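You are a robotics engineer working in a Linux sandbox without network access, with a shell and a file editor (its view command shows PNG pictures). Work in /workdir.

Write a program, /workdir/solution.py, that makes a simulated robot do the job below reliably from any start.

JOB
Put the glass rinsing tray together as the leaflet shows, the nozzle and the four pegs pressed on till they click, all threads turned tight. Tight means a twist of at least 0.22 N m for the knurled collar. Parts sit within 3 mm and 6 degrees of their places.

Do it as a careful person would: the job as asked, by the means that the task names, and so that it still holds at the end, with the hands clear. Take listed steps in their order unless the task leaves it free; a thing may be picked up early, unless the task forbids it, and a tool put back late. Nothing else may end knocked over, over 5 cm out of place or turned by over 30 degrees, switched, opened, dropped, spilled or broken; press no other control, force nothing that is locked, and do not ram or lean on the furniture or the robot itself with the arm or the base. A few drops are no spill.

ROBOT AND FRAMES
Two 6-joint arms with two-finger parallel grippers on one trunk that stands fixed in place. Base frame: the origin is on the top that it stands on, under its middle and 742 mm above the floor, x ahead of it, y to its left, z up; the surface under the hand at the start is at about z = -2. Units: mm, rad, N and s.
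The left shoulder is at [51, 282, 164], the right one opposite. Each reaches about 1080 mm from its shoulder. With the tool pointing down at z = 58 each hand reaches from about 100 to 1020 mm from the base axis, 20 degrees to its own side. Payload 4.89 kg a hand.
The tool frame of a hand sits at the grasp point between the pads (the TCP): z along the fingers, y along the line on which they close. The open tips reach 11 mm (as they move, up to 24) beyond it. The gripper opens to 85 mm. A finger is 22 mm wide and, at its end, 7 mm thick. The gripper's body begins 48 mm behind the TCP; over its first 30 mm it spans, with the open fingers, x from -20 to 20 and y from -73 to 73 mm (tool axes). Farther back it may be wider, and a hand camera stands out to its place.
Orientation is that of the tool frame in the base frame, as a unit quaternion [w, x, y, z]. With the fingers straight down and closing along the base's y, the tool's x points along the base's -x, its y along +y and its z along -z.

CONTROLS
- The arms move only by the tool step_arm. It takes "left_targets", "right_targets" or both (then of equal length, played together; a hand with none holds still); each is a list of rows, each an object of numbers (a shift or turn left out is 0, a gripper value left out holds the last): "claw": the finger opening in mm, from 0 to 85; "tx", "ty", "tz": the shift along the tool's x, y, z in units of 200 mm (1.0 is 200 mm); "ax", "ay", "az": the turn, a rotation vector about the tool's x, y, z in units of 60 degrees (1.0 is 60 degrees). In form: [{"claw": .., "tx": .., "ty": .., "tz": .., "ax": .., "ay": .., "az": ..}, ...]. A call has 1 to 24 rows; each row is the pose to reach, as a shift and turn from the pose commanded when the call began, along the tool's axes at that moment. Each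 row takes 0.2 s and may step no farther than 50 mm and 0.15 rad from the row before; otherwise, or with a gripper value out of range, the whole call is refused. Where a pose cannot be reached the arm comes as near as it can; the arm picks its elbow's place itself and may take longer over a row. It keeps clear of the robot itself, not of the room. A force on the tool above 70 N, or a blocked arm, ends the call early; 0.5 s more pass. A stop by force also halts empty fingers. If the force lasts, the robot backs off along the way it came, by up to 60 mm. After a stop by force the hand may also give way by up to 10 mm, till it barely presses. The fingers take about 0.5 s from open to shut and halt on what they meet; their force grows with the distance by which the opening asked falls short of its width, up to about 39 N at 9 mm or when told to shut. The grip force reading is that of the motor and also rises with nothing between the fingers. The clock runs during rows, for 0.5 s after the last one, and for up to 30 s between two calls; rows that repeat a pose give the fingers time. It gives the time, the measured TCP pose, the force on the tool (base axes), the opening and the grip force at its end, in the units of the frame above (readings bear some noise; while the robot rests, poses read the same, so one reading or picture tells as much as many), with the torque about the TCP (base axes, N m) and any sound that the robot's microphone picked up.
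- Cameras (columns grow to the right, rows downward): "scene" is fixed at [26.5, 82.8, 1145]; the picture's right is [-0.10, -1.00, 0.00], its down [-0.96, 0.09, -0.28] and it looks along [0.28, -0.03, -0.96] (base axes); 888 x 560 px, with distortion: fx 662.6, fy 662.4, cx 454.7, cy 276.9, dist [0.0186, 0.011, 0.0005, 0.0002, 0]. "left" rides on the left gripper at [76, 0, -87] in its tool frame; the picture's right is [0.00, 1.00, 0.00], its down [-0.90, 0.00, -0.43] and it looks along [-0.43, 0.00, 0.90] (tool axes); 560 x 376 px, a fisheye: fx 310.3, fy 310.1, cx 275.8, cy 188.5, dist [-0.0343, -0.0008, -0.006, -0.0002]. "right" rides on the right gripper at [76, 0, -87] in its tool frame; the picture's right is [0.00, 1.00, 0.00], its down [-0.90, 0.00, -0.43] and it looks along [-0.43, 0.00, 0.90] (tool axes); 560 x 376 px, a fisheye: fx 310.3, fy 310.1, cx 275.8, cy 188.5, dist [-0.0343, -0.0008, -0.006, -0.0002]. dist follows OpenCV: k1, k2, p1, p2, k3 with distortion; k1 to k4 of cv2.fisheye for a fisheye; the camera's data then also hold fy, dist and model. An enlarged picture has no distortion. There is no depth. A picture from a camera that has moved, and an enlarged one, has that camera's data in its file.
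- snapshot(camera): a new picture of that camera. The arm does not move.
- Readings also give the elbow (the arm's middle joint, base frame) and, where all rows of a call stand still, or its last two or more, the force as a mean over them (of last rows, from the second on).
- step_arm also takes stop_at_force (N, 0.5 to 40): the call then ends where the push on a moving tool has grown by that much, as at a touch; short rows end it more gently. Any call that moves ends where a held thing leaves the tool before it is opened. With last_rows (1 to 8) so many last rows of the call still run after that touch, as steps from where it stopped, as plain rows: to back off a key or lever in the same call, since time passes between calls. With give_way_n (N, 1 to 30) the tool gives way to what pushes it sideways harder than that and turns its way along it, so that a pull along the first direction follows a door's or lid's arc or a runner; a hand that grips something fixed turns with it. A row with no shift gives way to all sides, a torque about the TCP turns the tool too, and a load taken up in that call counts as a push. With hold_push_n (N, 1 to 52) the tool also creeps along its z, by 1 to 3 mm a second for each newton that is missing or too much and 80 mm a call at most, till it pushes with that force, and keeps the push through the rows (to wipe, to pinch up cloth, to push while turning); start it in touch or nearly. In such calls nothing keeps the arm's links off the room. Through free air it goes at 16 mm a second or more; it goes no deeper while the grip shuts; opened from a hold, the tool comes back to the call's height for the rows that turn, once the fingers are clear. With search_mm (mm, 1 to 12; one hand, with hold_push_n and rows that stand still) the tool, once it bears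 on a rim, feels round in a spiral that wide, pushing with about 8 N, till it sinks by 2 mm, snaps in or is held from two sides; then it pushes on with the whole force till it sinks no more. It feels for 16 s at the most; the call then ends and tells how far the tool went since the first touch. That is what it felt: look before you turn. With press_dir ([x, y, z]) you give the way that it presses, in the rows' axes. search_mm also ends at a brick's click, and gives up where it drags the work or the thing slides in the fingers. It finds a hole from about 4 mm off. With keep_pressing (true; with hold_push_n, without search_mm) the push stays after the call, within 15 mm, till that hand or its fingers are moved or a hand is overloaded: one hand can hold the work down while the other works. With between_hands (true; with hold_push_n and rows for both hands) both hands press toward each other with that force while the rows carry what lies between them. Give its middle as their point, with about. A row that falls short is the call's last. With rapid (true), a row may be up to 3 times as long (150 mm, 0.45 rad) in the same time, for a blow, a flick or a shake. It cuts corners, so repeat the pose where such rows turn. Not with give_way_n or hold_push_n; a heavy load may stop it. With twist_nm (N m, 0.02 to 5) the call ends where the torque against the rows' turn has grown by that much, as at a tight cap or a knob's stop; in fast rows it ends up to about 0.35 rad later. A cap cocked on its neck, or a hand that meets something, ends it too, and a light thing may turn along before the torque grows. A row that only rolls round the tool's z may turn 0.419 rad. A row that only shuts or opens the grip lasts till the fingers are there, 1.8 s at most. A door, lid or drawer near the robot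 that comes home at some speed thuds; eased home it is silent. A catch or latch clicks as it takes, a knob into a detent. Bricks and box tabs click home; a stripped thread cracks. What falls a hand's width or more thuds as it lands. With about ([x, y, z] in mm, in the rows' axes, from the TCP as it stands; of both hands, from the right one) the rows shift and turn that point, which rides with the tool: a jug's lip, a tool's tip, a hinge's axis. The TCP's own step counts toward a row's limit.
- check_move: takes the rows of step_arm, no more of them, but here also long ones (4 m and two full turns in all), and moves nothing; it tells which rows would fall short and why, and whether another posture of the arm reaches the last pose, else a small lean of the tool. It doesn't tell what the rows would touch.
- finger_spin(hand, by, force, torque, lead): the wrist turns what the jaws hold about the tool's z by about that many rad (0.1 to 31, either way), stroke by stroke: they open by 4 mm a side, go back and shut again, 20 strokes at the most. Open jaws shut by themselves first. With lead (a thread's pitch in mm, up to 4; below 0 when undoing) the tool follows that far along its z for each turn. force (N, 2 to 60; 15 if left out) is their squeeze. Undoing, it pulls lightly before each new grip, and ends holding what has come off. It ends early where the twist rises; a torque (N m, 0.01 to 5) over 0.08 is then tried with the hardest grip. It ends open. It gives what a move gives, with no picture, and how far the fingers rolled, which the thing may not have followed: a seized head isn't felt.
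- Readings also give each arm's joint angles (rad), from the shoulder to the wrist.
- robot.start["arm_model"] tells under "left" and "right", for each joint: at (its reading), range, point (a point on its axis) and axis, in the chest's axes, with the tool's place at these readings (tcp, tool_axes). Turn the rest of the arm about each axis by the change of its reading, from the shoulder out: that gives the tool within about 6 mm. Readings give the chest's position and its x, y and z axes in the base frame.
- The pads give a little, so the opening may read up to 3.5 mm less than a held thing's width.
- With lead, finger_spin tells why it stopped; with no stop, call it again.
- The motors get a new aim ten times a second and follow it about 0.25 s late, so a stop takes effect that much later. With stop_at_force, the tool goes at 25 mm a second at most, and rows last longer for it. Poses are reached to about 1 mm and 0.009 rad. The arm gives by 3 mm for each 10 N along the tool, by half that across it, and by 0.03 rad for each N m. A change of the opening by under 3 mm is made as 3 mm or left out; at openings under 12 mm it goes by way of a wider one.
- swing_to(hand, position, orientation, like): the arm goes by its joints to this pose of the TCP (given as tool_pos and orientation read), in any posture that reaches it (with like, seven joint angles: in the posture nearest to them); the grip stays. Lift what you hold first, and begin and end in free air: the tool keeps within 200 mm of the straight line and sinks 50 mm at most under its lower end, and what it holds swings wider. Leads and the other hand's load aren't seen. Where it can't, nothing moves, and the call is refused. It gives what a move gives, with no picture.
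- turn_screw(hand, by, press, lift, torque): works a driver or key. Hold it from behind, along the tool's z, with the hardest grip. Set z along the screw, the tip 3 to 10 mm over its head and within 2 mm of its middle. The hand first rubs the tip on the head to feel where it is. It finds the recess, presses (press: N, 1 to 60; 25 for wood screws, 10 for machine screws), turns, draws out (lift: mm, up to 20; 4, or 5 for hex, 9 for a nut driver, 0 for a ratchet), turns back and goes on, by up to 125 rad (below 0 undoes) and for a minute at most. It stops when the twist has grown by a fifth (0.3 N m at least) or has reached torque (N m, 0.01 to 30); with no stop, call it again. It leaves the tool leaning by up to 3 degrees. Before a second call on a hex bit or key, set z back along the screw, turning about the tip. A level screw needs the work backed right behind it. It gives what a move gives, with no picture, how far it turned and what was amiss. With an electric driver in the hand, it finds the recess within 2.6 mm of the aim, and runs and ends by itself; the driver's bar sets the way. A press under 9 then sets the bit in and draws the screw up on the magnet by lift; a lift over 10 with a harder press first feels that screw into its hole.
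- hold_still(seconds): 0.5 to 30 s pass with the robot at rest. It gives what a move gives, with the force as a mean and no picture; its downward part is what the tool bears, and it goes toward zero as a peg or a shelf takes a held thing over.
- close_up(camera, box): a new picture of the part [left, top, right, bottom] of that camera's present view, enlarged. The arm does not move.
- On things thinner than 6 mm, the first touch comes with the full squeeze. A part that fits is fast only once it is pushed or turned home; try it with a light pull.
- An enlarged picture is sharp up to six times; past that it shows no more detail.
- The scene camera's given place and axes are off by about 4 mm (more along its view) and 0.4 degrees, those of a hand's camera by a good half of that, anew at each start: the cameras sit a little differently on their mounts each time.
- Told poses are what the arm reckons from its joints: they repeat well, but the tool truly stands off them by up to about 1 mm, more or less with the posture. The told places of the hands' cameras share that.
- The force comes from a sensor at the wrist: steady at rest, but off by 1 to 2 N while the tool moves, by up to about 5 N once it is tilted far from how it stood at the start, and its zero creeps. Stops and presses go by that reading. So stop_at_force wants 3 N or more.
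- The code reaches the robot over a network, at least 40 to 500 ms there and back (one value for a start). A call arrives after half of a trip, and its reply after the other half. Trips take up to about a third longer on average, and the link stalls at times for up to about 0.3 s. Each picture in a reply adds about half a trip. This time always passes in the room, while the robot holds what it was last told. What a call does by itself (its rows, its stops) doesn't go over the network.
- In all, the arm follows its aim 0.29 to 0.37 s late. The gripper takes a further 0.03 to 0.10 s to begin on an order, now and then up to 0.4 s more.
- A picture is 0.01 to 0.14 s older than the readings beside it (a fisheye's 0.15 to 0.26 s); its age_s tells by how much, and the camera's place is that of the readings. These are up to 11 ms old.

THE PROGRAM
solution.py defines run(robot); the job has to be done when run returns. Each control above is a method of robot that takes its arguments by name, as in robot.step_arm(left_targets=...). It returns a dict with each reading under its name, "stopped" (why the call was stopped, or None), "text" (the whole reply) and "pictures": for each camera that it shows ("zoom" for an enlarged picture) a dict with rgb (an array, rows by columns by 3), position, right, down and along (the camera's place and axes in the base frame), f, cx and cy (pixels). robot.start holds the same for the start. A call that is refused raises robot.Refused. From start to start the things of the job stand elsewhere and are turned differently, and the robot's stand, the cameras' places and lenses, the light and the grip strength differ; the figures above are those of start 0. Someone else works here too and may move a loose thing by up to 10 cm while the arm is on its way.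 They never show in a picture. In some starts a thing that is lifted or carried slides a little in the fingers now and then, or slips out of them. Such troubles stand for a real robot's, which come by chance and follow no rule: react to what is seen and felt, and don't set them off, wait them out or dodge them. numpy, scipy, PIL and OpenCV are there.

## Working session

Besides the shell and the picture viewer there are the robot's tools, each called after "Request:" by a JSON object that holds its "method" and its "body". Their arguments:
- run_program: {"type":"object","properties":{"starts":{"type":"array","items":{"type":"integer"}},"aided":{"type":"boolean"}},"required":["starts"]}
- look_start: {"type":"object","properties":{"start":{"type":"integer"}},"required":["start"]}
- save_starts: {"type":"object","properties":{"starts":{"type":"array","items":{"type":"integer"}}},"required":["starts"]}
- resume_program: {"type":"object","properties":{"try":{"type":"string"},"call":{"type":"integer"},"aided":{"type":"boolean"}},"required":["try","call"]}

Start 0 reads:
clock: 0.0
left_tool_pos: [561.7, 250.8, 297.9]
left_orientation: [0.0, 0.0, 1.0, 0.0]
left_force: [0.0, 0.0, 0.0]
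left_torque: [0.0, 0.0, 0.0]
left_gripper_width: 85.1
left_finger_force: 0.0
left_joint angles: [0.068, 0.054, 0.0, 1.641, 1.695, 1.571, 0.068]
left_elbow: [82.9, 410.9, 587.9]
right_tool_pos: [598.7, -174.3, 282.6]
right_orientation: [0.0, 0.0, 1.0, 0.0]
right_force: [0.0, 0.0, 0.0]
right_torque: [0.0, 0.0, 0.0]
right_gripper_width: 85.1
right_finger_force: 0.0
right_joint angles: [0.199, 0.209, 0.0, 1.501, 1.712, 1.571, 0.201]
right_elbow: [145.0, -396.0, 580.1]
chest position: [-0.2, 0.1, 163.9]
chest axes: [[1.0, 0.0, 0.0], [0.0, 1.0, 0.0], [0.0, 0.0, 1.0]]
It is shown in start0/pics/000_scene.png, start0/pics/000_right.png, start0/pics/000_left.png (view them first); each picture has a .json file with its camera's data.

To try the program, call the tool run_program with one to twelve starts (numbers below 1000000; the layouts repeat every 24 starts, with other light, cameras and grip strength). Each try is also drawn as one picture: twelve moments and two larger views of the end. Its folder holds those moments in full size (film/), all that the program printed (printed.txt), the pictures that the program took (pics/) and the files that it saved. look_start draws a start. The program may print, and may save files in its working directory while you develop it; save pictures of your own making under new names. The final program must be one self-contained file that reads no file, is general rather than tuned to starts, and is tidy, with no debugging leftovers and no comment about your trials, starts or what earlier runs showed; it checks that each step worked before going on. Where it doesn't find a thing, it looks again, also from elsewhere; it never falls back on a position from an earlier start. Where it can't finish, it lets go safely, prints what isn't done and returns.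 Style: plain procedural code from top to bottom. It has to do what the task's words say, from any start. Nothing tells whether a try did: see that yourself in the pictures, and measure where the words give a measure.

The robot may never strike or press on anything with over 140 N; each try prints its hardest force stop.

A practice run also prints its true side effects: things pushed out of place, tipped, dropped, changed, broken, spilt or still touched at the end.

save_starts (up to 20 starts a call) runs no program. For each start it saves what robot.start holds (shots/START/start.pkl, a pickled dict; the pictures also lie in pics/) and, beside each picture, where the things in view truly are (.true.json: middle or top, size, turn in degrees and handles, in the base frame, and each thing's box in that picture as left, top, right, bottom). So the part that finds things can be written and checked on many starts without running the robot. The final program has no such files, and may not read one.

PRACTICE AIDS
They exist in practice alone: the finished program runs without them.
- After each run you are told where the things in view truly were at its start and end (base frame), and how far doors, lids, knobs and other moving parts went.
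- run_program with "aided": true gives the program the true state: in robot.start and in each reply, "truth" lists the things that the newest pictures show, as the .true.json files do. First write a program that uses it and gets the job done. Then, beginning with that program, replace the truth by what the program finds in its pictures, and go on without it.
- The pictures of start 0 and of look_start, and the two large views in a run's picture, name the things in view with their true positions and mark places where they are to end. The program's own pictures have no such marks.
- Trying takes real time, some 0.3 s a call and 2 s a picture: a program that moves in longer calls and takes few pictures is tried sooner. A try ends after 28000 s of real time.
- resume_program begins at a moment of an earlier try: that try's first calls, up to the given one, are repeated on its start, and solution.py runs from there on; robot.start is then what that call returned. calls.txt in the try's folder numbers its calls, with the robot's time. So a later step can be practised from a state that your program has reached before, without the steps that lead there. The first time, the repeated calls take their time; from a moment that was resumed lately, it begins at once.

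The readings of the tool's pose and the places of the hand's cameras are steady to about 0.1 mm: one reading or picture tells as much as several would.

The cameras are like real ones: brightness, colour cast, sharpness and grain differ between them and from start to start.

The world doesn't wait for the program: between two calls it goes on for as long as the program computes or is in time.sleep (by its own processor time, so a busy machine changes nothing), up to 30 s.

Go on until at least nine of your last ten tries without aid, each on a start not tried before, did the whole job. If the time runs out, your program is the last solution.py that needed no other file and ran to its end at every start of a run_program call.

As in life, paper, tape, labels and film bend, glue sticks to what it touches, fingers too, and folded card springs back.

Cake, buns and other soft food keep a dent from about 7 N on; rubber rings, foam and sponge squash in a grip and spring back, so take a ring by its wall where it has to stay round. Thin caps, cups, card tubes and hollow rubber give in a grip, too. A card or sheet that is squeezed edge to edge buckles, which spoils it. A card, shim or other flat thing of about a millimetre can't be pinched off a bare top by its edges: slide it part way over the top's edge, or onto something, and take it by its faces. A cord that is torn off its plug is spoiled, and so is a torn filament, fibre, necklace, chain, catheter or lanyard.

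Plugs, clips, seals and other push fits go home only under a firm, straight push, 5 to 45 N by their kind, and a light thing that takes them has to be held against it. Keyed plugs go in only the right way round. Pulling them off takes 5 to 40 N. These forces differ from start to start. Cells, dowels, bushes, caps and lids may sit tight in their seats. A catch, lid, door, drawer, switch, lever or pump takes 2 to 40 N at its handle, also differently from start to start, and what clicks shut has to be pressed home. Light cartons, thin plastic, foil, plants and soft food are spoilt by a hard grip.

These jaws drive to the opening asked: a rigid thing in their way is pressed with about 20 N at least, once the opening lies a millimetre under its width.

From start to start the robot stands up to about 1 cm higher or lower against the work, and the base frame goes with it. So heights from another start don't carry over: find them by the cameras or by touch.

```bash
cd /workdir; ls -laR . | head -50; cat start0/pics/*.json; nproc; python3 -c "import cv2,scipy,numpy;print(cv2.__version__,scipy.__version__,numpy.__version__)"
```

```text
.:
total 16
drwxr-xr-x  4 agent agent 4096 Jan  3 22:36 .
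drwxr-xr-x 22 root  root  4096 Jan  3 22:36 ..
drwxr-xr-x  2 agent agent 4096 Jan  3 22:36 pics
drwxr-xr-x  3 agent agent 4096 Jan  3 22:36 start0

./pics:
total 8
drwxr-xr-x 2 agent agent 4096 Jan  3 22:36 .
drwxr-xr-x 4 agent agent 4096 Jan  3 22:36 ..

./start0:
total 12
drwxr-xr-x 3 agent agent 4096 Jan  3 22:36 .
drwxr-xr-x 4 agent agent 4096 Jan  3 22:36 ..
drwxr-xr-x 2 agent agent 4096 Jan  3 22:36 pics

./start0/pics:
total 1428
drwxr-xr-x 2 agent agent   4096 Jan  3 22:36 .
drwxr-xr-x 3 agent agent   4096 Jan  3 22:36 ..
-rw-r--r-- 1 agent agent    271 Jan  1  1970 000_left.json
-rw-r--r-- 1 agent agent 342731 Jan  1  1970 000_left.png
-rw-r--r-- 1 agent agent    273 Jan  1  1970 000_right.json
-rw-r--r-- 1 agent agent 321132 Jan  1  1970 000_right.png
-rw-r--r-- 1 agent agent    271 Jan  1  1970 000_scene.json
-rw-r--r-- 1 agent agent 773803 Jan  1  1970 000_scene.png
{"position": [486.7, 250.7, 384.1], "right": [0.0002, 1.0, -0.0024], "down": [0.9026, 0.0007, 0.4304], "along": [0.4304, -0.0022, -0.9026], "f": 310.3, "cx": 275.8, "cy": 188.5, "fy": 310.1, "dist": [-0.0343, -0.0008, -0.006, -0.0002], "model": "fisheye", "age_s": 0.186}{"position": [522.7, -175.8, 371.3], "right": [0.0013, 1.0, -0.0006], "down": [0.9029, -0.0009, 0.4299], "along": [0.4299, -0.0011, -0.9029], "f": 310.3, "cx": 275.8, "cy": 188.5, "fy": 310.1, "dist": [-0.0343, -0.0008, -0.006, -0.0002], "model": "fisheye", "age_s": 0.252}{"position": [26.5, 82.8, 1145.0], "right": [-0.0965, -0.9953, 0.0], "down": [-0.9562, 0.0927, -0.2778], "along": [0.2765, -0.0268, -0.9606], "f": 662.6, "cx": 454.7, "cy": 276.9, "fy": 662.4, "dist": [0.0186, 0.011, 0.0005, 0.0002, 0], "model": "radial", "age_s": 0.078}2
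4.12.0 1.16.1 2.3.5
```

View /workdir/start0/pics/000_scene.png

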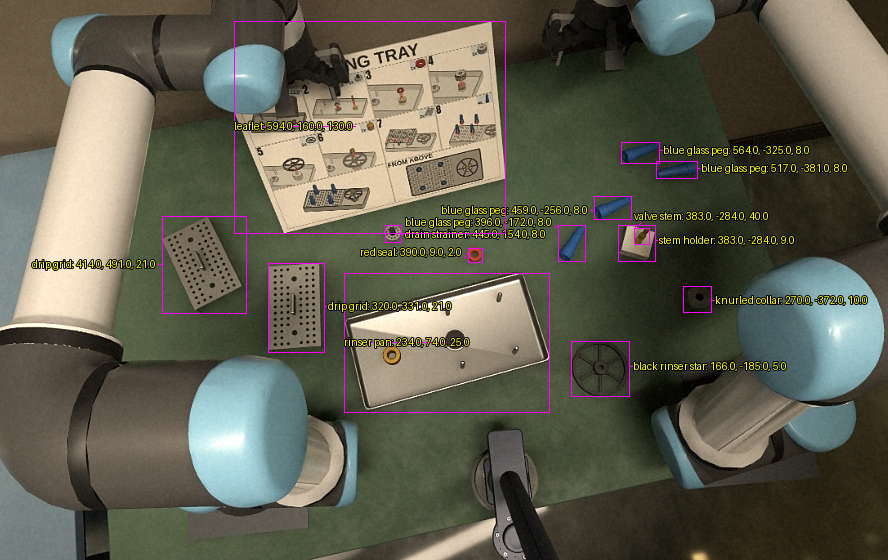

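View /workdir/start0/pics/000_right.png

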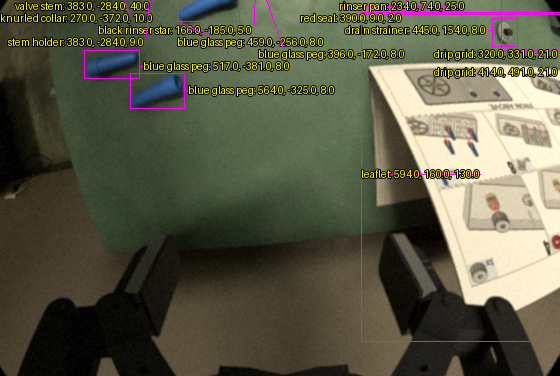

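View /workdir/start0/pics/000_left.png

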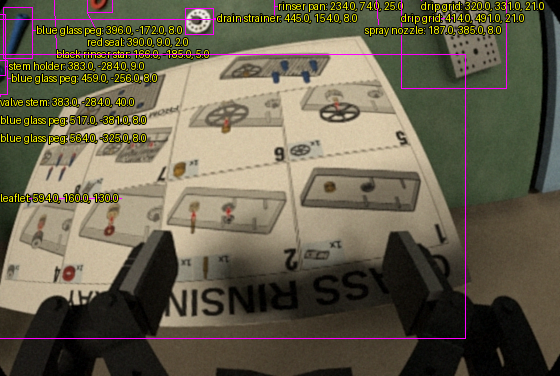

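Request:
{"method": "save_starts", "body": {"starts": [0,1,2,3,4,5,6,7,8,9,10,11]}}

```text
shots/0: start.pkl, pics/000_scene.true.json, pics/000_right.true.json, pics/000_left.true.json
shots/1: start.pkl, pics/000_scene.true.json, pics/000_right.true.json, pics/000_left.true.json
shots/2: start.pkl, pics/000_scene.true.json, pics/000_right.true.json, pics/000_left.true.json
shots/3: start.pkl, pics/000_scene.true.json, pics/000_right.true.json, pics/000_left.true.json
shots/4: start.pkl, pics/000_scene.true.json, pics/000_right.true.json, pics/000_left.true.json
shots/5: start.pkl, pics/000_scene.true.json, pics/000_right.true.json, pics/000_left.true.json
shots/6: start.pkl, pics/000_scene.true.json, pics/000_right.true.json, pics/000_left.true.json
shots/7: start.pkl, pics/000_scene.true.json, pics/000_right.true.json, pics/000_left.true.json
shots/8: start.pkl, pics/000_scene.true.json, pics/000_right.true.json, pics/000_left.true.json
shots/9: start.pkl, pics/000_scene.true.json, pics/000_right.true.json, pics/000_left.true.json
shots/10: start.pkl, pics/000_scene.true.json, pics/000_right.true.json, pics/000_left.true.json
shots/11: start.pkl, pics/000_scene.true.json, pics/000_right.true.json, pics/000_left.true.json
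```

```bash
cd /workdir; ls -R shots | head -40; cat shots/0/pics/*scene.true.json; python3 -c "
import pickle
d=pickle.load(open('shots/0/start.pkl','rb'))
for k,v in d.items():
    if k!='pictures': print(k,':',v)
print({k:{a:(b if a!='rgb' else b.shape) for a,b in v.items()} for k,v in d['pictures'].items()})
"
```

```text
shots:
0
1
10
11
2
3
4
5
6
7
8
9

shots/0:
pics
start.pkl

shots/0/pics:
000_left.json
000_left.png
000_left.true.json
000_right.json
000_right.png
000_right.true.json
000_scene.json
000_scene.png
000_scene.true.json

shots/1:
pics
start.pkl

shots/1/pics:
000_left.json
000_left.png
000_left.true.json
000_right.json
000_right.png
000_right.true.json
{"time_s": 0.0, "things": [{"name": "rinser pan", "centre": [234.0, 74.0, 25.0], "size": [320.0, 160.0, 55.0], "yaw": 100.0, "tilt": 0, "foot_top_z": [-2.0, 53.0], "box": [344, 273, 549, 412]}, {"name": "drain strainer", "centre": [445.0, 154.0, 8.0], "size": [30.0, 30.0, 21.0], "yaw": 168.0, "tilt": 0, "foot_top_z": [-2.0, 19.0], "box": [385, 225, 401, 242]}, {"name": "valve stem", "centre": [383.0, -284.0, 40.0], "size": [12.0, 12.0, 73.0], "yaw": -113.0, "tilt": 0, "foot_top_z": [4.0, 77.0], "box": [634, 228, 649, 244]}, {"name": "red seal", "centre": [390.0, 9.0, 2.0], "size": [26.0, 26.0, 9.0], "yaw": 113.0, "tilt": 0, "foot_top_z": [-2.0, 7.0], "box": [468, 248, 482, 262]}, {"name": "black rinser star", "centre": [166.0, -185.0, 5.0], "size": [96.0, 96.0, 14.0], "yaw": 112.0, "tilt": 0, "foot_top_z": [-2.0, 12.0], "box": [571, 341, 629, 396]}, {"name": "drip grid", "centre": [320.0, 331.0, 21.0], "size": [88.0, 148.0, 46.0], "yaw": 89.0, "tilt": 0, "foot_top_z": [-2.0, 44.0], "box": [268, 263, 324, 352]}, {"name": "drip grid", "centre": [414.0, 491.0, 21.0], "size": [88.0, 148.0, 46.0], "yaw": -66.0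, "tilt": 0, "foot_top_z": [-2.0, 44.0], "box": [162, 216, 246, 313]}, {"name": "knurled collar", "centre": [270.0, -372.0, 10.0], "size": [42.0, 42.0, 25.0], "yaw": 179.0, "tilt": 0, "foot_top_z": [-2.0, 23.0], "box": [683, 286, 711, 312]}, {"name": "spray nozzle", "centre": [187.0, 385.0, 8.0], "size": [18.0, 18.0, 21.0], "yaw": 19.0, "tilt": 0, "foot_top_z": [-2.0, 19.0]}, {"name": "blue glass peg", "centre": [564.0, -325.0, 8.0], "size": [24.0, 23.0, 71.0], "yaw": 17.0, "tilt": 94, "foot_top_z": [-6.0, 22.0], "box": [621, 142, 659, 163]}, {"name": "blue glass peg", "centre": [459.0, -256.0, 8.0], "size": [24.0, 23.0, 71.0], "yaw": 21.0, "tilt": 94, "foot_top_z": [-6.0, 22.0], "box": [594, 196, 631, 219]}, {"name": "blue glass peg", "centre": [517.0, -381.0, 8.0], "size": [24.0, 23.0, 71.0], "yaw": -176.0, "tilt": 94, "foot_top_z": [-6.0, 22.0], "box": [656, 161, 697, 178]}, {"name": "blue glass peg", "centre": [396.0, -172.0, 8.0], "size": [24.0, 23.0, 71.0], "yaw": 53.0, "tilt": 94, "foot_top_z": [-6.0, 22.0], "box": [558, 225, 585, 261]}, {"name": "leaflet", "centre": [594.0, 160.0, 130.0], "size": [420.0, 193.0, 265.0], "yaw": -80.0, "tilt": 0, "foot_top_z": [-2.0, 263.0], "box": [234, 21, 505, 233]}, {"name": "stem holder", "centre": [383.0, -284.0, 9.0], "size": [50.0, 50.0, 22.0], "yaw": -113.0, "tilt": 0, "foot_top_z": [-2.0, 20.0], "box": [618, 225, 655, 261]}]}stopped : None
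text : clock: 0.0
left_tool_pos: [561.7, 250.8, 297.9]
left_orientation: [0.0, 0.0, 1.0, 0.0]
left_force: [0.0, 0.0, 0.0]
left_torque: [0.0, 0.0, 0.0]
left_gripper_width: 85.1
left_finger_force: 0.0
left_joint angles: [0.068, 0.054, 0.0, 1.641, 1.695, 1.571, 0.068]
left_elbow: [82.9, 410.9, 587.9]
right_tool_pos: [598.7, -174.3, 282.6]
right_orientation: [0.0, 0.0, 1.0, 0.0]
right_force: [0.0, 0.0, 0.0]
right_torque: [0.0, 0.0, 0.0]
right_gripper_width: 85.1
right_finger_force: 0.0
right_joint angles: [0.199, 0.209, 0.0, 1.501, 1.712, 1.571, 0.201]
right_elbow: [145.0, -396.0, 580.1]
chest position: [-0.2, 0.1, 163.9]
chest axes: [[1.0, 0.0, 0.0], [0.0, 1.0, 0.0], [0.0, 0.0, 1.0]]
clock : 0.0
left_tool_pos : [561.7, 250.8, 297.9]
left_orientation : [0.0, 0.0, 1.0, 0.0]
left_force : [0.0, 0.0, 0.0]
left_torque : [0.0, 0.0, 0.0]
left_gripper_width : 85.1
left_finger_force : 0.0
left_joint angles : [0.068, 0.054, 0.0, 1.641, 1.695, 1.571, 0.068]
left_elbow : [82.9, 410.9, 587.9]
right_tool_pos : [598.7, -174.3, 282.6]
right_orientation : [0.0, 0.0, 1.0, 0.0]
right_force : [0.0, 0.0, 0.0]
right_torque : [0.0, 0.0, 0.0]
right_gripper_width : 85.1
right_finger_force : 0.0
right_joint angles : [0.199, 0.209, 0.0, 1.501, 1.712, 1.571, 0.201]
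right_elbow : [145.0, -396.0, 580.1]
chest position : [-0.2, 0.1, 163.9]
chest axes : [[1.0, 0.0, 0.0], [0.0, 1.0, 0.0], [0.0, 0.0, 1.0]]
arm_model : {'left': {'at': [0.06877, 0.05463, 0.0, 1.63991, 1.69471, 1.5701, 0.06877], 'range': [[-2.96706, 2.96706], [-1.65806, 1.95477], [0.0, 0.0], [0.03491, 2.86234], [-1.15192, 4.76475], [-2.96706, 2.96706], [-3.05433, 3.05433]], 'point': [[60.0, 420.0, 0.0], [50.5, 282.3, 0.0], [50.5, 282.3, 0.0], [82.7, 411.4, 424.4], [470.7, 384.7, 376.0], [462.0, 258.0, 376.0], [561.8, 251.1, 276.0]], 'axis': [[0.0, 0.0, -1.0], [0.0687, 0.9976, 0.0], [0.0, 0.0, 0.0], [0.0687, 0.9976, 0.0], [-0.0687, -0.9976, 0.0], [0.9976, -0.0687, 0.0002], [-0.0002, 0.0007, 1.0]], 'slides': [False, False, False, False, False, False, False], 'tcp': [561.8, 251.0, 134.0], 'tool_axes': [[-1.0, -0.0001, -0.0002], [-0.0001, 1.0, -0.0007], [0.0002, -0.0007, -1.0]]}, 'right': {'at': [0.19932, 0.21014, 0.0, 1.50168, 1.71164, 1.5701, 0.20019], 'range': [[-2.96706, 2.96706], [-1.65806, 1.95477], [0.0, 0.0], [0.03491, 2.86234], [-1.15192, 4.76475], [-2.96706, 2.96706], [-3.05433, 3.05433]], 'point': [[60.0, -420.0, 0.0], [32.7, -284.7, 0.0], [32.7, -284.7, 0.0], [145.5, -395.6, 415.7], [525.9, -318.7, 360.6], [500.8, -194.2, 360.6], [598.7, -174.4, 260.6]], 'axis': [[0.0, 0.0, 1.0], [-0.1981, 0.9802, 0.0], [0.0, 0.0, 0.0], [-0.1981, 0.9802, 0.0], [0.1981, -0.9802, 0.0], [-0.9802, -0.1981, 0.0001], [-0.0002, 0.0006, -1.0]], 'slides': [False, False, False, False, False, False, False], 'tcp': [598.7, -174.3, 118.6], 'tool_axes': [[-1.0, 0.0008, 0.0002], [0.0008, 1.0, 0.0006], [-0.0002, 0.0006, -1.0]]}}
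{'scene': {'position': array([  26.5,   82.8, 1145. ]), 'right': array([-0.0965, -0.9953,  0.    ]), 'down': array([-0.9562,  0.0927, -0.2778]), 'along': array([ 0.2765, -0.0268, -0.9606]), 'f': 662.6, 'cx': 454.7, 'cy': 276.9, 'fy': 662.4, 'dist': array([0.0186, 0.011 , 0.0005, 0.0002, 0.    ]), 'model': 'radial', 'age_s': 0.078, 'rgb': (560, 888, 3)}, 'right': {'position': array([ 522.7, -175.8,  371.3]), 'right': array([ 1.3e-03,  1.0e+00, -6.0e-04]), 'down': array([ 9.029e-01, -9.000e-04,  4.299e-01]), 'along': array([ 0.4299, -0.0011, -0.9029]), 'f': 310.3, 'cx': 275.8, 'cy': 188.5, 'fy': 310.1, 'dist': array([-0.0343, -0.0008, -0.006 , -0.0002]), 'model': 'fisheye', 'age_s': 0.252, 'rgb': (376, 560, 3)}, 'left': {'position': array([486.7, 250.7, 384.1]), 'right': array([ 2.0e-04,  1.0e+00, -2.4e-03]), 'down': array([9.026e-01, 7.000e-04, 4.304e-01]), 'along': array([ 0.4304, -0.0022, -0.9026]), 'f': 310.3, 'cx': 275.8, 'cy': 188.5, 'fy': 310.1, 'dist': array([-0.0343, -0.0008, -0.006 , -0.0002]), 'model': 'fisheye', 'age_s': 0.186, 'rgb': (376, 560, 3)}}
```

Request:
{"method": "save_starts", "body": {"starts": [12,13,14,15,16,17,18,19,20,21,22,23]}}

```text
shots/12: start.pkl, pics/000_scene.true.json, pics/000_right.true.json, pics/000_left.true.json
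shots/13: start.pkl, pics/000_scene.true.json, pics/000_right.true.json, pics/000_left.true.json
shots/14: start.pkl, pics/000_scene.true.json, pics/000_right.true.json, pics/000_left.true.json
shots/15: start.pkl, pics/000_scene.true.json, pics/000_right.true.json, pics/000_left.true.json
shots/16: start.pkl, pics/000_scene.true.json, pics/000_right.true.json, pics/000_left.true.json
shots/17: start.pkl, pics/000_scene.true.json, pics/000_right.true.json, pics/000_left.true.json
shots/18: start.pkl, pics/000_scene.true.json, pics/000_right.true.json, pics/000_left.true.json
shots/19: start.pkl, pics/000_scene.true.json, pics/000_right.true.json, pics/000_left.true.json
shots/20: start.pkl, pics/000_scene.true.json, pics/000_right.true.json, pics/000_left.true.json
shots/21: start.pkl, pics/000_scene.true.json, pics/000_right.true.json, pics/000_left.true.json
shots/22: start.pkl, pics/000_scene.true.json, pics/000_right.true.json, pics/000_left.true.json
shots/23: start.pkl, pics/000_scene.true.json, pics/000_right.true.json, pics/000_left.true.json
```

```bash
cd /workdir; mkdir -p dev v; cat > dev/mont.py <<'E'
import cv2,sys,numpy as np
out=sys.argv[1]; cols=int(sys.argv[2]); sc=float(sys.argv[3]); fs=sys.argv[4:]
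ims=[cv2.imread(f) for f in fs]
ims=[cv2.resize(i,None,fx=sc,fy=sc,interpolation=cv2.INTER_AREA if sc<1 else cv2.INTER_CUBIC) for i in ims]
h=max(i.shape[0] for i in ims); w=max(i.shape[1] for i in ims)
rows=(len(ims)+cols-1)//cols
M=np.zeros((rows*h,cols*w,3),np.uint8)
for k,i in enumerate(ims):
    r,c=divmod(k,cols); M[r*h:r*h+i.shape[0],c*w:c*w+i.shape[1]]=i
    cv2.putText(M,fs[k][-24:],(c*w+3,r*h+12),0,0.4,(0,255,255),1)
cv2.imwrite(out,M)
E
python3 dev/mont.py v/m0.png 2 1 shots/{0,1,2,3,4,5}/pics/000_scene.png
python3 dev/mont.py v/m1.png 3 0.7 shots/{6,7,8,9,10,11,12,13,14}/pics/000_scene.png
python3 dev/mont.py v/m2.png 3 0.7 shots/{15,16,17,18,19,20,21,22,23}/pics/000_scene.png
python3 - <<'E'
import json,pickle
for s in range(24):
    t=json.load(open(f'shots/{s}/pics/000_scene.true.json'))['things']
    d=pickle.load(open(f'shots/{s}/start.pkl','rb'))
    print(s,d['left_tool_pos'],d['right_tool_pos'],d['pictures']['scene']['position'],d['chest position'], t[0]['foot_top_z'])
    print('   ',' | '.join(f"{x['name'].split()[-1]} {int(x['centre'][0])},{int(x['centre'][1])} y{int(x['yaw'])}"+(f" t{x['tilt']}" if x['tilt'] else '')+('' if 'box' in x else ' HID') for x in t))
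E
```

```text
0 [561.7, 250.8, 297.9] [598.7, -174.3, 282.6] [  26.5   82.8 1145. ] [-0.2, 0.1, 163.9] [-2.0, 53.0]
    pan 234,74 y100 | strainer 445,154 y168 | stem 383,-284 y-113 | seal 390,9 y113 | star 166,-185 y112 | grid 320,331 y89 | grid 414,491 y-66 | collar 270,-372 y179 | nozzle 187,385 y19 HID | peg 564,-325 y17 t94 | peg 459,-256 y21 t94 | peg 517,-381 y-176 t94 | peg 396,-172 y53 t94 | leaflet 594,160 y-80 | holder 383,-284 y-113
1 [473.4, -32.0, 298.0] [351.5, -496.2, 319.2] [ -31.1  -64.1 1217.4] [0.1, -0.1, 164.0] [-1.0, 54.0]
    pan 235,-132 y165 | strainer 438,319 y-90 | stem 353,-511 y-74 | seal 457,-491 y134 | star 300,-346 y-140 | grid 245,202 y-87 | grid 262,401 y167 | collar 521,-538 y134 | nozzle 417,243 y85 | peg 152,-319 y16 t94 HID | peg 486,-317 y168 t94 | peg 420,-311 y160 t94 | peg 573,-450 y172 t94 | leaflet 580,8 y-88 | holder 353,-511 y-74
2 [463.7, 101.6, 242.7] [685.4, -387.8, 255.3] [  94.5 -904.2  723.1] [0.1, 0.0, 164.2] [-10.0, 45.0]
    pan 248,-12 y-85 | strainer 428,396 y109 | stem 218,-450 y-96 | star 213,-277 y167 | grid 260,239 y-106 | grid 268,423 y54 | collar 301,-382 y37 | nozzle 380,-62 y88 | peg 494,-369 y-173 t94 | peg 468,-258 y123 t94 | peg 438,-473 y170 t94 | peg 369,-245 y-95 t94 | leaflet 532,63 y-74
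3 [517.7, 411.2, 270.9] [545.3, -129.9, 331.0] [  27.6  306.3 1088.7] [0.1, -0.0, 163.9] [-1.0, 54.0]
    pan 305,74 y-97 | strainer 453,9 y-46 | stem 296,-385 y-122 | seal 440,-142 y101 | star 298,-210 y180 | grid 307,297 y-98 | grid 355,477 y82 | collar 197,-324 y54 | nozzle 411,388 y24 | peg 460,82 y-2 t94 | peg 424,-245 y124 t94 | peg 409,-410 y-70 t94 | peg 174,-169 y19 t94 | leaflet 617,96 y-92
4 [552.8, 95.5, 251.1] [568.6, -433.3, 334.2] [  40.9  -23.1 1192.7] [-0.2, 0.2, 164.2] [-1.0, 54.0]
    pan 317,-84 y87 | strainer 430,264 y142 | stem 375,-433 y-80 | seal 476,-35 y139 | star 169,-329 y89 | grid 258,242 y87 | grid 253,413 y61 | collar 316,-333 y96 | nozzle 563,238 y-44 | peg 468,-153 y126 t94 | peg 529,-408 y-169 t94 | peg 452,-334 y-68 t94 | peg 521,-488 y94 t94 | leaflet 618,-51 y-92 | holder 375,-433 y-80
5 [576.4, 185.1, 329.0] [604.0, -403.1, 290.9] [  42.8  131.5 1171.1] [-0.1, -0.1, 164.1] [-9.0, 46.0]
    pan 258,49 y-15 | strainer 470,116 y-15 | stem 410,-438 y-100 | seal 169,-109 y139 | star 349,-184 y25 | grid 310,251 y-81 | grid 315,421 y41 | collar 542,-283 y-84 | nozzle 448,386 y165 | peg 360,-313 y42 t94 | peg 225,-237 y32 t94 | peg 470,-283 y-137 t94 | peg 520,-412 y22 t94 | leaflet 618,-8 y-88 | holder 410,-438 y-100
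6 [548.9, 113.1, 343.2] [491.8, -374.6, 272.6] [159.7 844.5 862. ] [0.0, 0.0, 164.0] [-8.0, 47.0]
    pan 247,82 y174 | strainer 441,310 y-110 | stem 412,-189 y-96 | seal 167,-322 y-32 | star 84,-146 y-54 | grid 311,263 y-81 | grid 339,536 y168 | collar 596,-166 y-141 | nozzle 498,493 y45 | peg 426,-283 y-128 t94 | peg 445,-61 y165 t94 | peg 281,-114 y-80 t94 | peg 328,-369 y-91 t94 | leaflet 610,178 y-99 | holder 412,-189 y-96
7 [555.2, 81.0, 303.0] [633.9, -427.0, 307.7] [   7.6   68.9 1224. ] [0.2, -0.0, 163.9] [0.0, 55.0]
    pan 241,-7 y-109 | strainer 440,249 y48 | stem 424,-383 y-83 | seal 475,-206 y-70 | star 312,-283 y-55 | grid 241,258 y-100 | grid 258,432 y-10 | collar 418,-101 y151 | nozzle 367,273 y-83 | peg 105,-269 y-9 t94 | peg 473,-301 y139 t94 | peg 29,-244 y-179 t94 | peg 546,-399 y169 t94 | leaflet 591,41 y-92 | holder 424,-383 y-83
8 [471.3, -57.2, 292.8] [210.3, -924.1, 279.9] [ -90.8  -39.1 1192. ] [-0.1, -0.1, 164.3] [-5.0, 50.0]
    pan 280,-64 y-2 | strainer 577,214 y134 | stem 295,-474 y-106 HID | seal 400,-544 y20 | star 244,-371 y82 | grid 355,101 y-85 | grid 234,256 y-113 | collar 169,-537 y87 | nozzle 435,211 y-84 | peg 268,-258 y-126 t94 | peg 178,-200 y143 t94 | peg 259,-571 y-26 t94 | peg 408,-333 y-76 t94 | leaflet 603,-93 y-93
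9 [615.3, 128.4, 253.0] [596.0, -405.9, 253.1] [  29.  -149.8 1150.7] [0.2, -0.0, 164.1] [-2.0, 53.0]
    pan 253,21 y-168 | strainer 384,224 y-85 | stem 291,-404 y-88 HID | star 525,-314 y-164 | grid 119,230 y-33 | grid 310,391 y-30 | collar 149,-179 y-47 | nozzle 238,266 y17 | peg 235,-203 y-110 t94 | peg 433,-121 y91 t94 | peg 402,-334 y-20 t94 | peg 389,-214 y-38 t94 | leaflet 604,-2 y-88 | holder 291,-404 y-88 HID
10 [546.3, 128.3, 332.6] [479.5, -365.9, 254.9] [ -14.2 -897.8  439.9] [0.2, -0.0, 164.0] [-2.0, 53.0]
    pan 234,9 y-36 | strainer 482,282 y22 | stem 351,-354 y-106 | seal 194,-246 y7 | star 410,-211 y-94 | grid 317,270 y-68 | grid 326,441 y-139 | collar 560,-284 y168 | nozzle 443,99 y5 | peg 501,-187 y13 t94 | peg 473,-75 y-18 t94 | peg 647,-231 y-49 t94 | peg 528,-418 y95 t94 | leaflet 639,52 y-84 | holder 351,-354 y-106
11 [474.2, -26.2, 271.1] [396.3, -517.6, 325.4] [  18.    44.4 1190.3] [-0.0, -0.0, 164.1] [-1.0, 54.0]
    pan 285,-77 y-1 | strainer 408,151 y36 | stem 283,-428 y-89 | seal 126,-225 y-169 | star 293,-296 y179 | grid 281,117 y-68 | grid 267,354 y162 | collar 389,-375 y122 | nozzle 448,322 y131 | peg 391,-467 y92 t94 | peg 447,-256 y-162 t94 | peg 559,-311 y138 t94 | peg 485,-511 y-23 t94 | leaflet 633,-28 y-92 | holder 283,-428 y-89
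12 [525.6, 196.8, 257.9] [649.0, -352.6, 310.2] [  13.7   38.5 1137.3] [-0.1, 0.1, 163.9] [-2.0, 53.0]
    pan 257,64 y-161 | strainer 262,247 y-62 | stem 398,-384 y-79 | seal 428,-187 y-73 | star 136,-271 y55 | grid 499,342 y-69 | grid 197,431 y-173 | collar 557,-333 y89 | nozzle 301,359 y-130 | peg 303,-221 y141 t94 | peg 334,-119 y-93 t94 | peg 319,-377 y-17 t94 | peg 469,-338 y150 t94 | leaflet 567,22 y-82 | holder 398,-384 y-79
13 [628.5, 472.3, 331.4] [530.7, -182.3, 315.5] [  70.  -175.3 1177.7] [0.0, 0.0, 164.0] [-4.0, 51.0]
    pan 159,187 y1 | strainer 510,338 y-14 | stem 422,-338 y-114 | seal 131,-25 y-150 | star 181,-257 y-41 | grid 417,159 y-13 | grid 326,435 y82 | collar 620,-283 y146 | nozzle 526,279 y-24 | peg 389,-388 y-179 t94 | peg 331,-299 y140 t94 | peg 461,-216 y-7 t94 | peg 531,-104 y97 t90 | leaflet 644,39 y-83 | holder 422,-338 y-114
14 [557.6, 57.4, 314.4] [615.3, -522.5, 293.4] [  127.1 -1036.6   388.6] [-0.1, 0.1, 163.9] [-5.0, 50.0]
    pan 290,-98 y-87 | strainer 454,-33 y90 | stem 401,-425 y-111 | seal 462,-163 y84 | star 190,-504 y-169 | grid 230,159 y-65 | grid 295,335 y-72 | collar 283,-321 y-109 | nozzle 449,-94 y-42 | peg 512,-391 y-137 t94 | peg 361,-308 y-161 t94 | peg 380,-543 y-104 t94 | peg 432,-255 y-121 t94 | leaflet 604,-67 y-84 | holder 401,-425 y-111
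15 [625.7, 234.4, 284.5] [542.7, -143.2, 273.6] [-4.0000e-01 -1.8370e+02  1.1085e+03] [-0.0, 0.1, 164.1] [-8.0, 47.0]
    pan 192,141 y0 | strainer 149,327 y41 | stem 330,-285 y-126 | seal 449,-423 y78 | star 139,-149 y4 | grid 293,285 y-92 | grid 321,472 y8 | collar 203,-347 y-152 HID | nozzle 419,387 y-44 | peg 483,-311 y-8 t94 | peg 178,-244 y-86 t94 HID | peg 256,-84 y-99 t94 | peg 405,72 y112 t94 | leaflet 561,83 y-92 | holder 330,-285 y-126
16 [546.3, 366.0, 346.3] [591.2, -135.4, 238.1] [-126.1 1101.8  914.3] [-0.1, 0.1, 164.0] [-3.0, 52.0]
    pan 253,62 y-171 | strainer 460,389 y131 | stem 320,-301 y-111 | seal 438,-83 y-102 | star 357,-155 y178 | grid 375,278 y177 | grid 332,459 y51 | collar 91,-211 y-117 | nozzle 134,186 y-122 HID | peg 358,-67 y93 t94 | peg 554,-339 y167 t94 | peg 316,-399 y-103 t94 | peg 418,-242 y-69 t94 | leaflet 576,114 y-89 | holder 320,-301 y-111
17 [558.8, 51.5, 281.2] [621.0, -434.5, 244.5] [ -15.9   52.  1131.5] [-0.0, -0.1, 164.0] [-5.0, 50.0]
    pan 220,-33 y-79 | strainer 370,2 y-59 | seal 427,-147 y124 | star 347,-307 y8 | grid 266,225 y-90 | grid 272,382 y-45 | collar 60,-164 y79 | nozzle 368,265 y22 | peg 384,-407 y-31 t94 | peg 379,-551 y16 t94 HID | peg 499,-341 y121 t94 | peg 256,-282 y14 t94 | leaflet 562,-33 y-88 | holder 248,-431 y-87
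18 [508.7, 236.5, 240.6] [545.3, -132.5, 288.4] [  62.1 -152.8 1089.5] [0.2, 0.0, 164.0] [-6.0, 49.0]
    pan 258,149 y78 | strainer 426,281 y124 | stem 397,-227 y-112 | seal 581,-106 y-148 | star 176,-153 y-175 | grid 493,522 y-174 | grid 270,582 y80 | collar 450,-26 y-180 | nozzle 362,394 y74 | peg 498,-271 y176 t94 | peg 349,-143 y167 t94 | peg 428,-145 y-105 t94 | peg 233,-254 y-104 t94 | leaflet 585,188 y-85 | holder 397,-227 y-112
19 [474.4, 0.6, 293.0] [462.2, -625.1, 319.5] [  45.8 -192.6 1176.7] [-0.0, -0.0, 164.0] [-1.0, 54.0]
    pan 276,-39 y-95 | strainer 429,-12 y-168 | stem 423,-486 y-91 | seal 449,-377 y160 | star 197,-279 y-95 HID | grid 187,227 y-102 | grid 386,306 y-30 | collar 420,-226 y105 | nozzle 525,282 y57 | peg 217,-450 y46 t94 HID | peg 437,-110 y-29 t94 | peg 250,-582 y-81 t94 | peg 367,-330 y-144 t94 | leaflet 642,-97 y-94 | holder 423,-486 y-91
20 [551.1, 106.0, 314.3] [505.6, -348.4, 338.8] [ -41.1  -30.3 1123.8] [0.1, -0.1, 164.1] [-2.0, 53.0]
    pan 168,-65 y-87 | strainer 309,32 y-171 | stem 361,-323 y-85 | seal 285,-295 y95 | star 470,-228 y-84 | grid 81,191 y68 | grid 312,461 y99 | collar 484,-402 y-65 | nozzle 202,204 y12 | peg 340,-76 y22 t94 | peg 210,-486 y-162 t94 | peg 112,-308 y178 t94 HID | peg 248,-368 y160 t94 | leaflet 508,88 y-84 | holder 361,-323 y-85
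21 [583.1, 189.5, 254.5] [605.4, -337.2, 321.0] [ 24.3 763.6 654.2] [0.0, -0.1, 164.1] [-5.0, 50.0]
    pan 257,42 y-86 | strainer 343,435 y96 | stem 390,-333 y-106 | seal 304,-202 y86 | star 166,-245 y55 | grid 345,321 y-85 | grid 199,353 y-178 | collar 512,-227 y62 | nozzle 456,243 y-128 | peg 331,-428 y-128 t94 | peg 190,-360 y137 t94 HID | peg 425,-34 y-7 t94 | peg 450,-128 y116 t94 | leaflet 608,61 y-89 | holder 390,-333 y-106
22 [598.6, 193.3, 314.9] [534.3, -306.5, 244.6] [  60.4   14.6 1137.9] [0.1, 0.2, 164.0] [-6.0, 49.0]
    pan 258,8 y-65 | strainer 389,289 y79 | stem 341,-351 y-126 | seal 547,-241 y25 | star 319,-235 y-88 | grid 226,275 y-67 | grid 460,436 y12 | collar 204,-404 y90 | nozzle 441,190 y161 | peg 233,-211 y166 t94 | peg 412,-450 y113 t94 | peg 446,-240 y-61 t94 | peg 563,-319 y77 t94 | leaflet 604,31 y-86 | holder 341,-351 y-126
23 [558.4, 55.7, 299.9] [340.0, -866.8, 331.3] [ -33.8  -18.6 1173.3] [0.0, -0.1, 164.0] [-10.0, 45.0]
    pan 272,-93 y-88 | strainer 147,-39 y157 | stem 356,-487 y-71 | seal 432,-199 y-165 | star 350,-357 y-158 | grid 310,146 y-89 | grid 324,306 y-80 | collar 524,-503 y42 | nozzle 166,119 y44 | peg 390,-50 y105 t94 | peg 446,-542 y-154 t94 | peg 132,-549 y157 t94 | peg 583,-382 y35 t94 | leaflet 587,-108 y-93
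```

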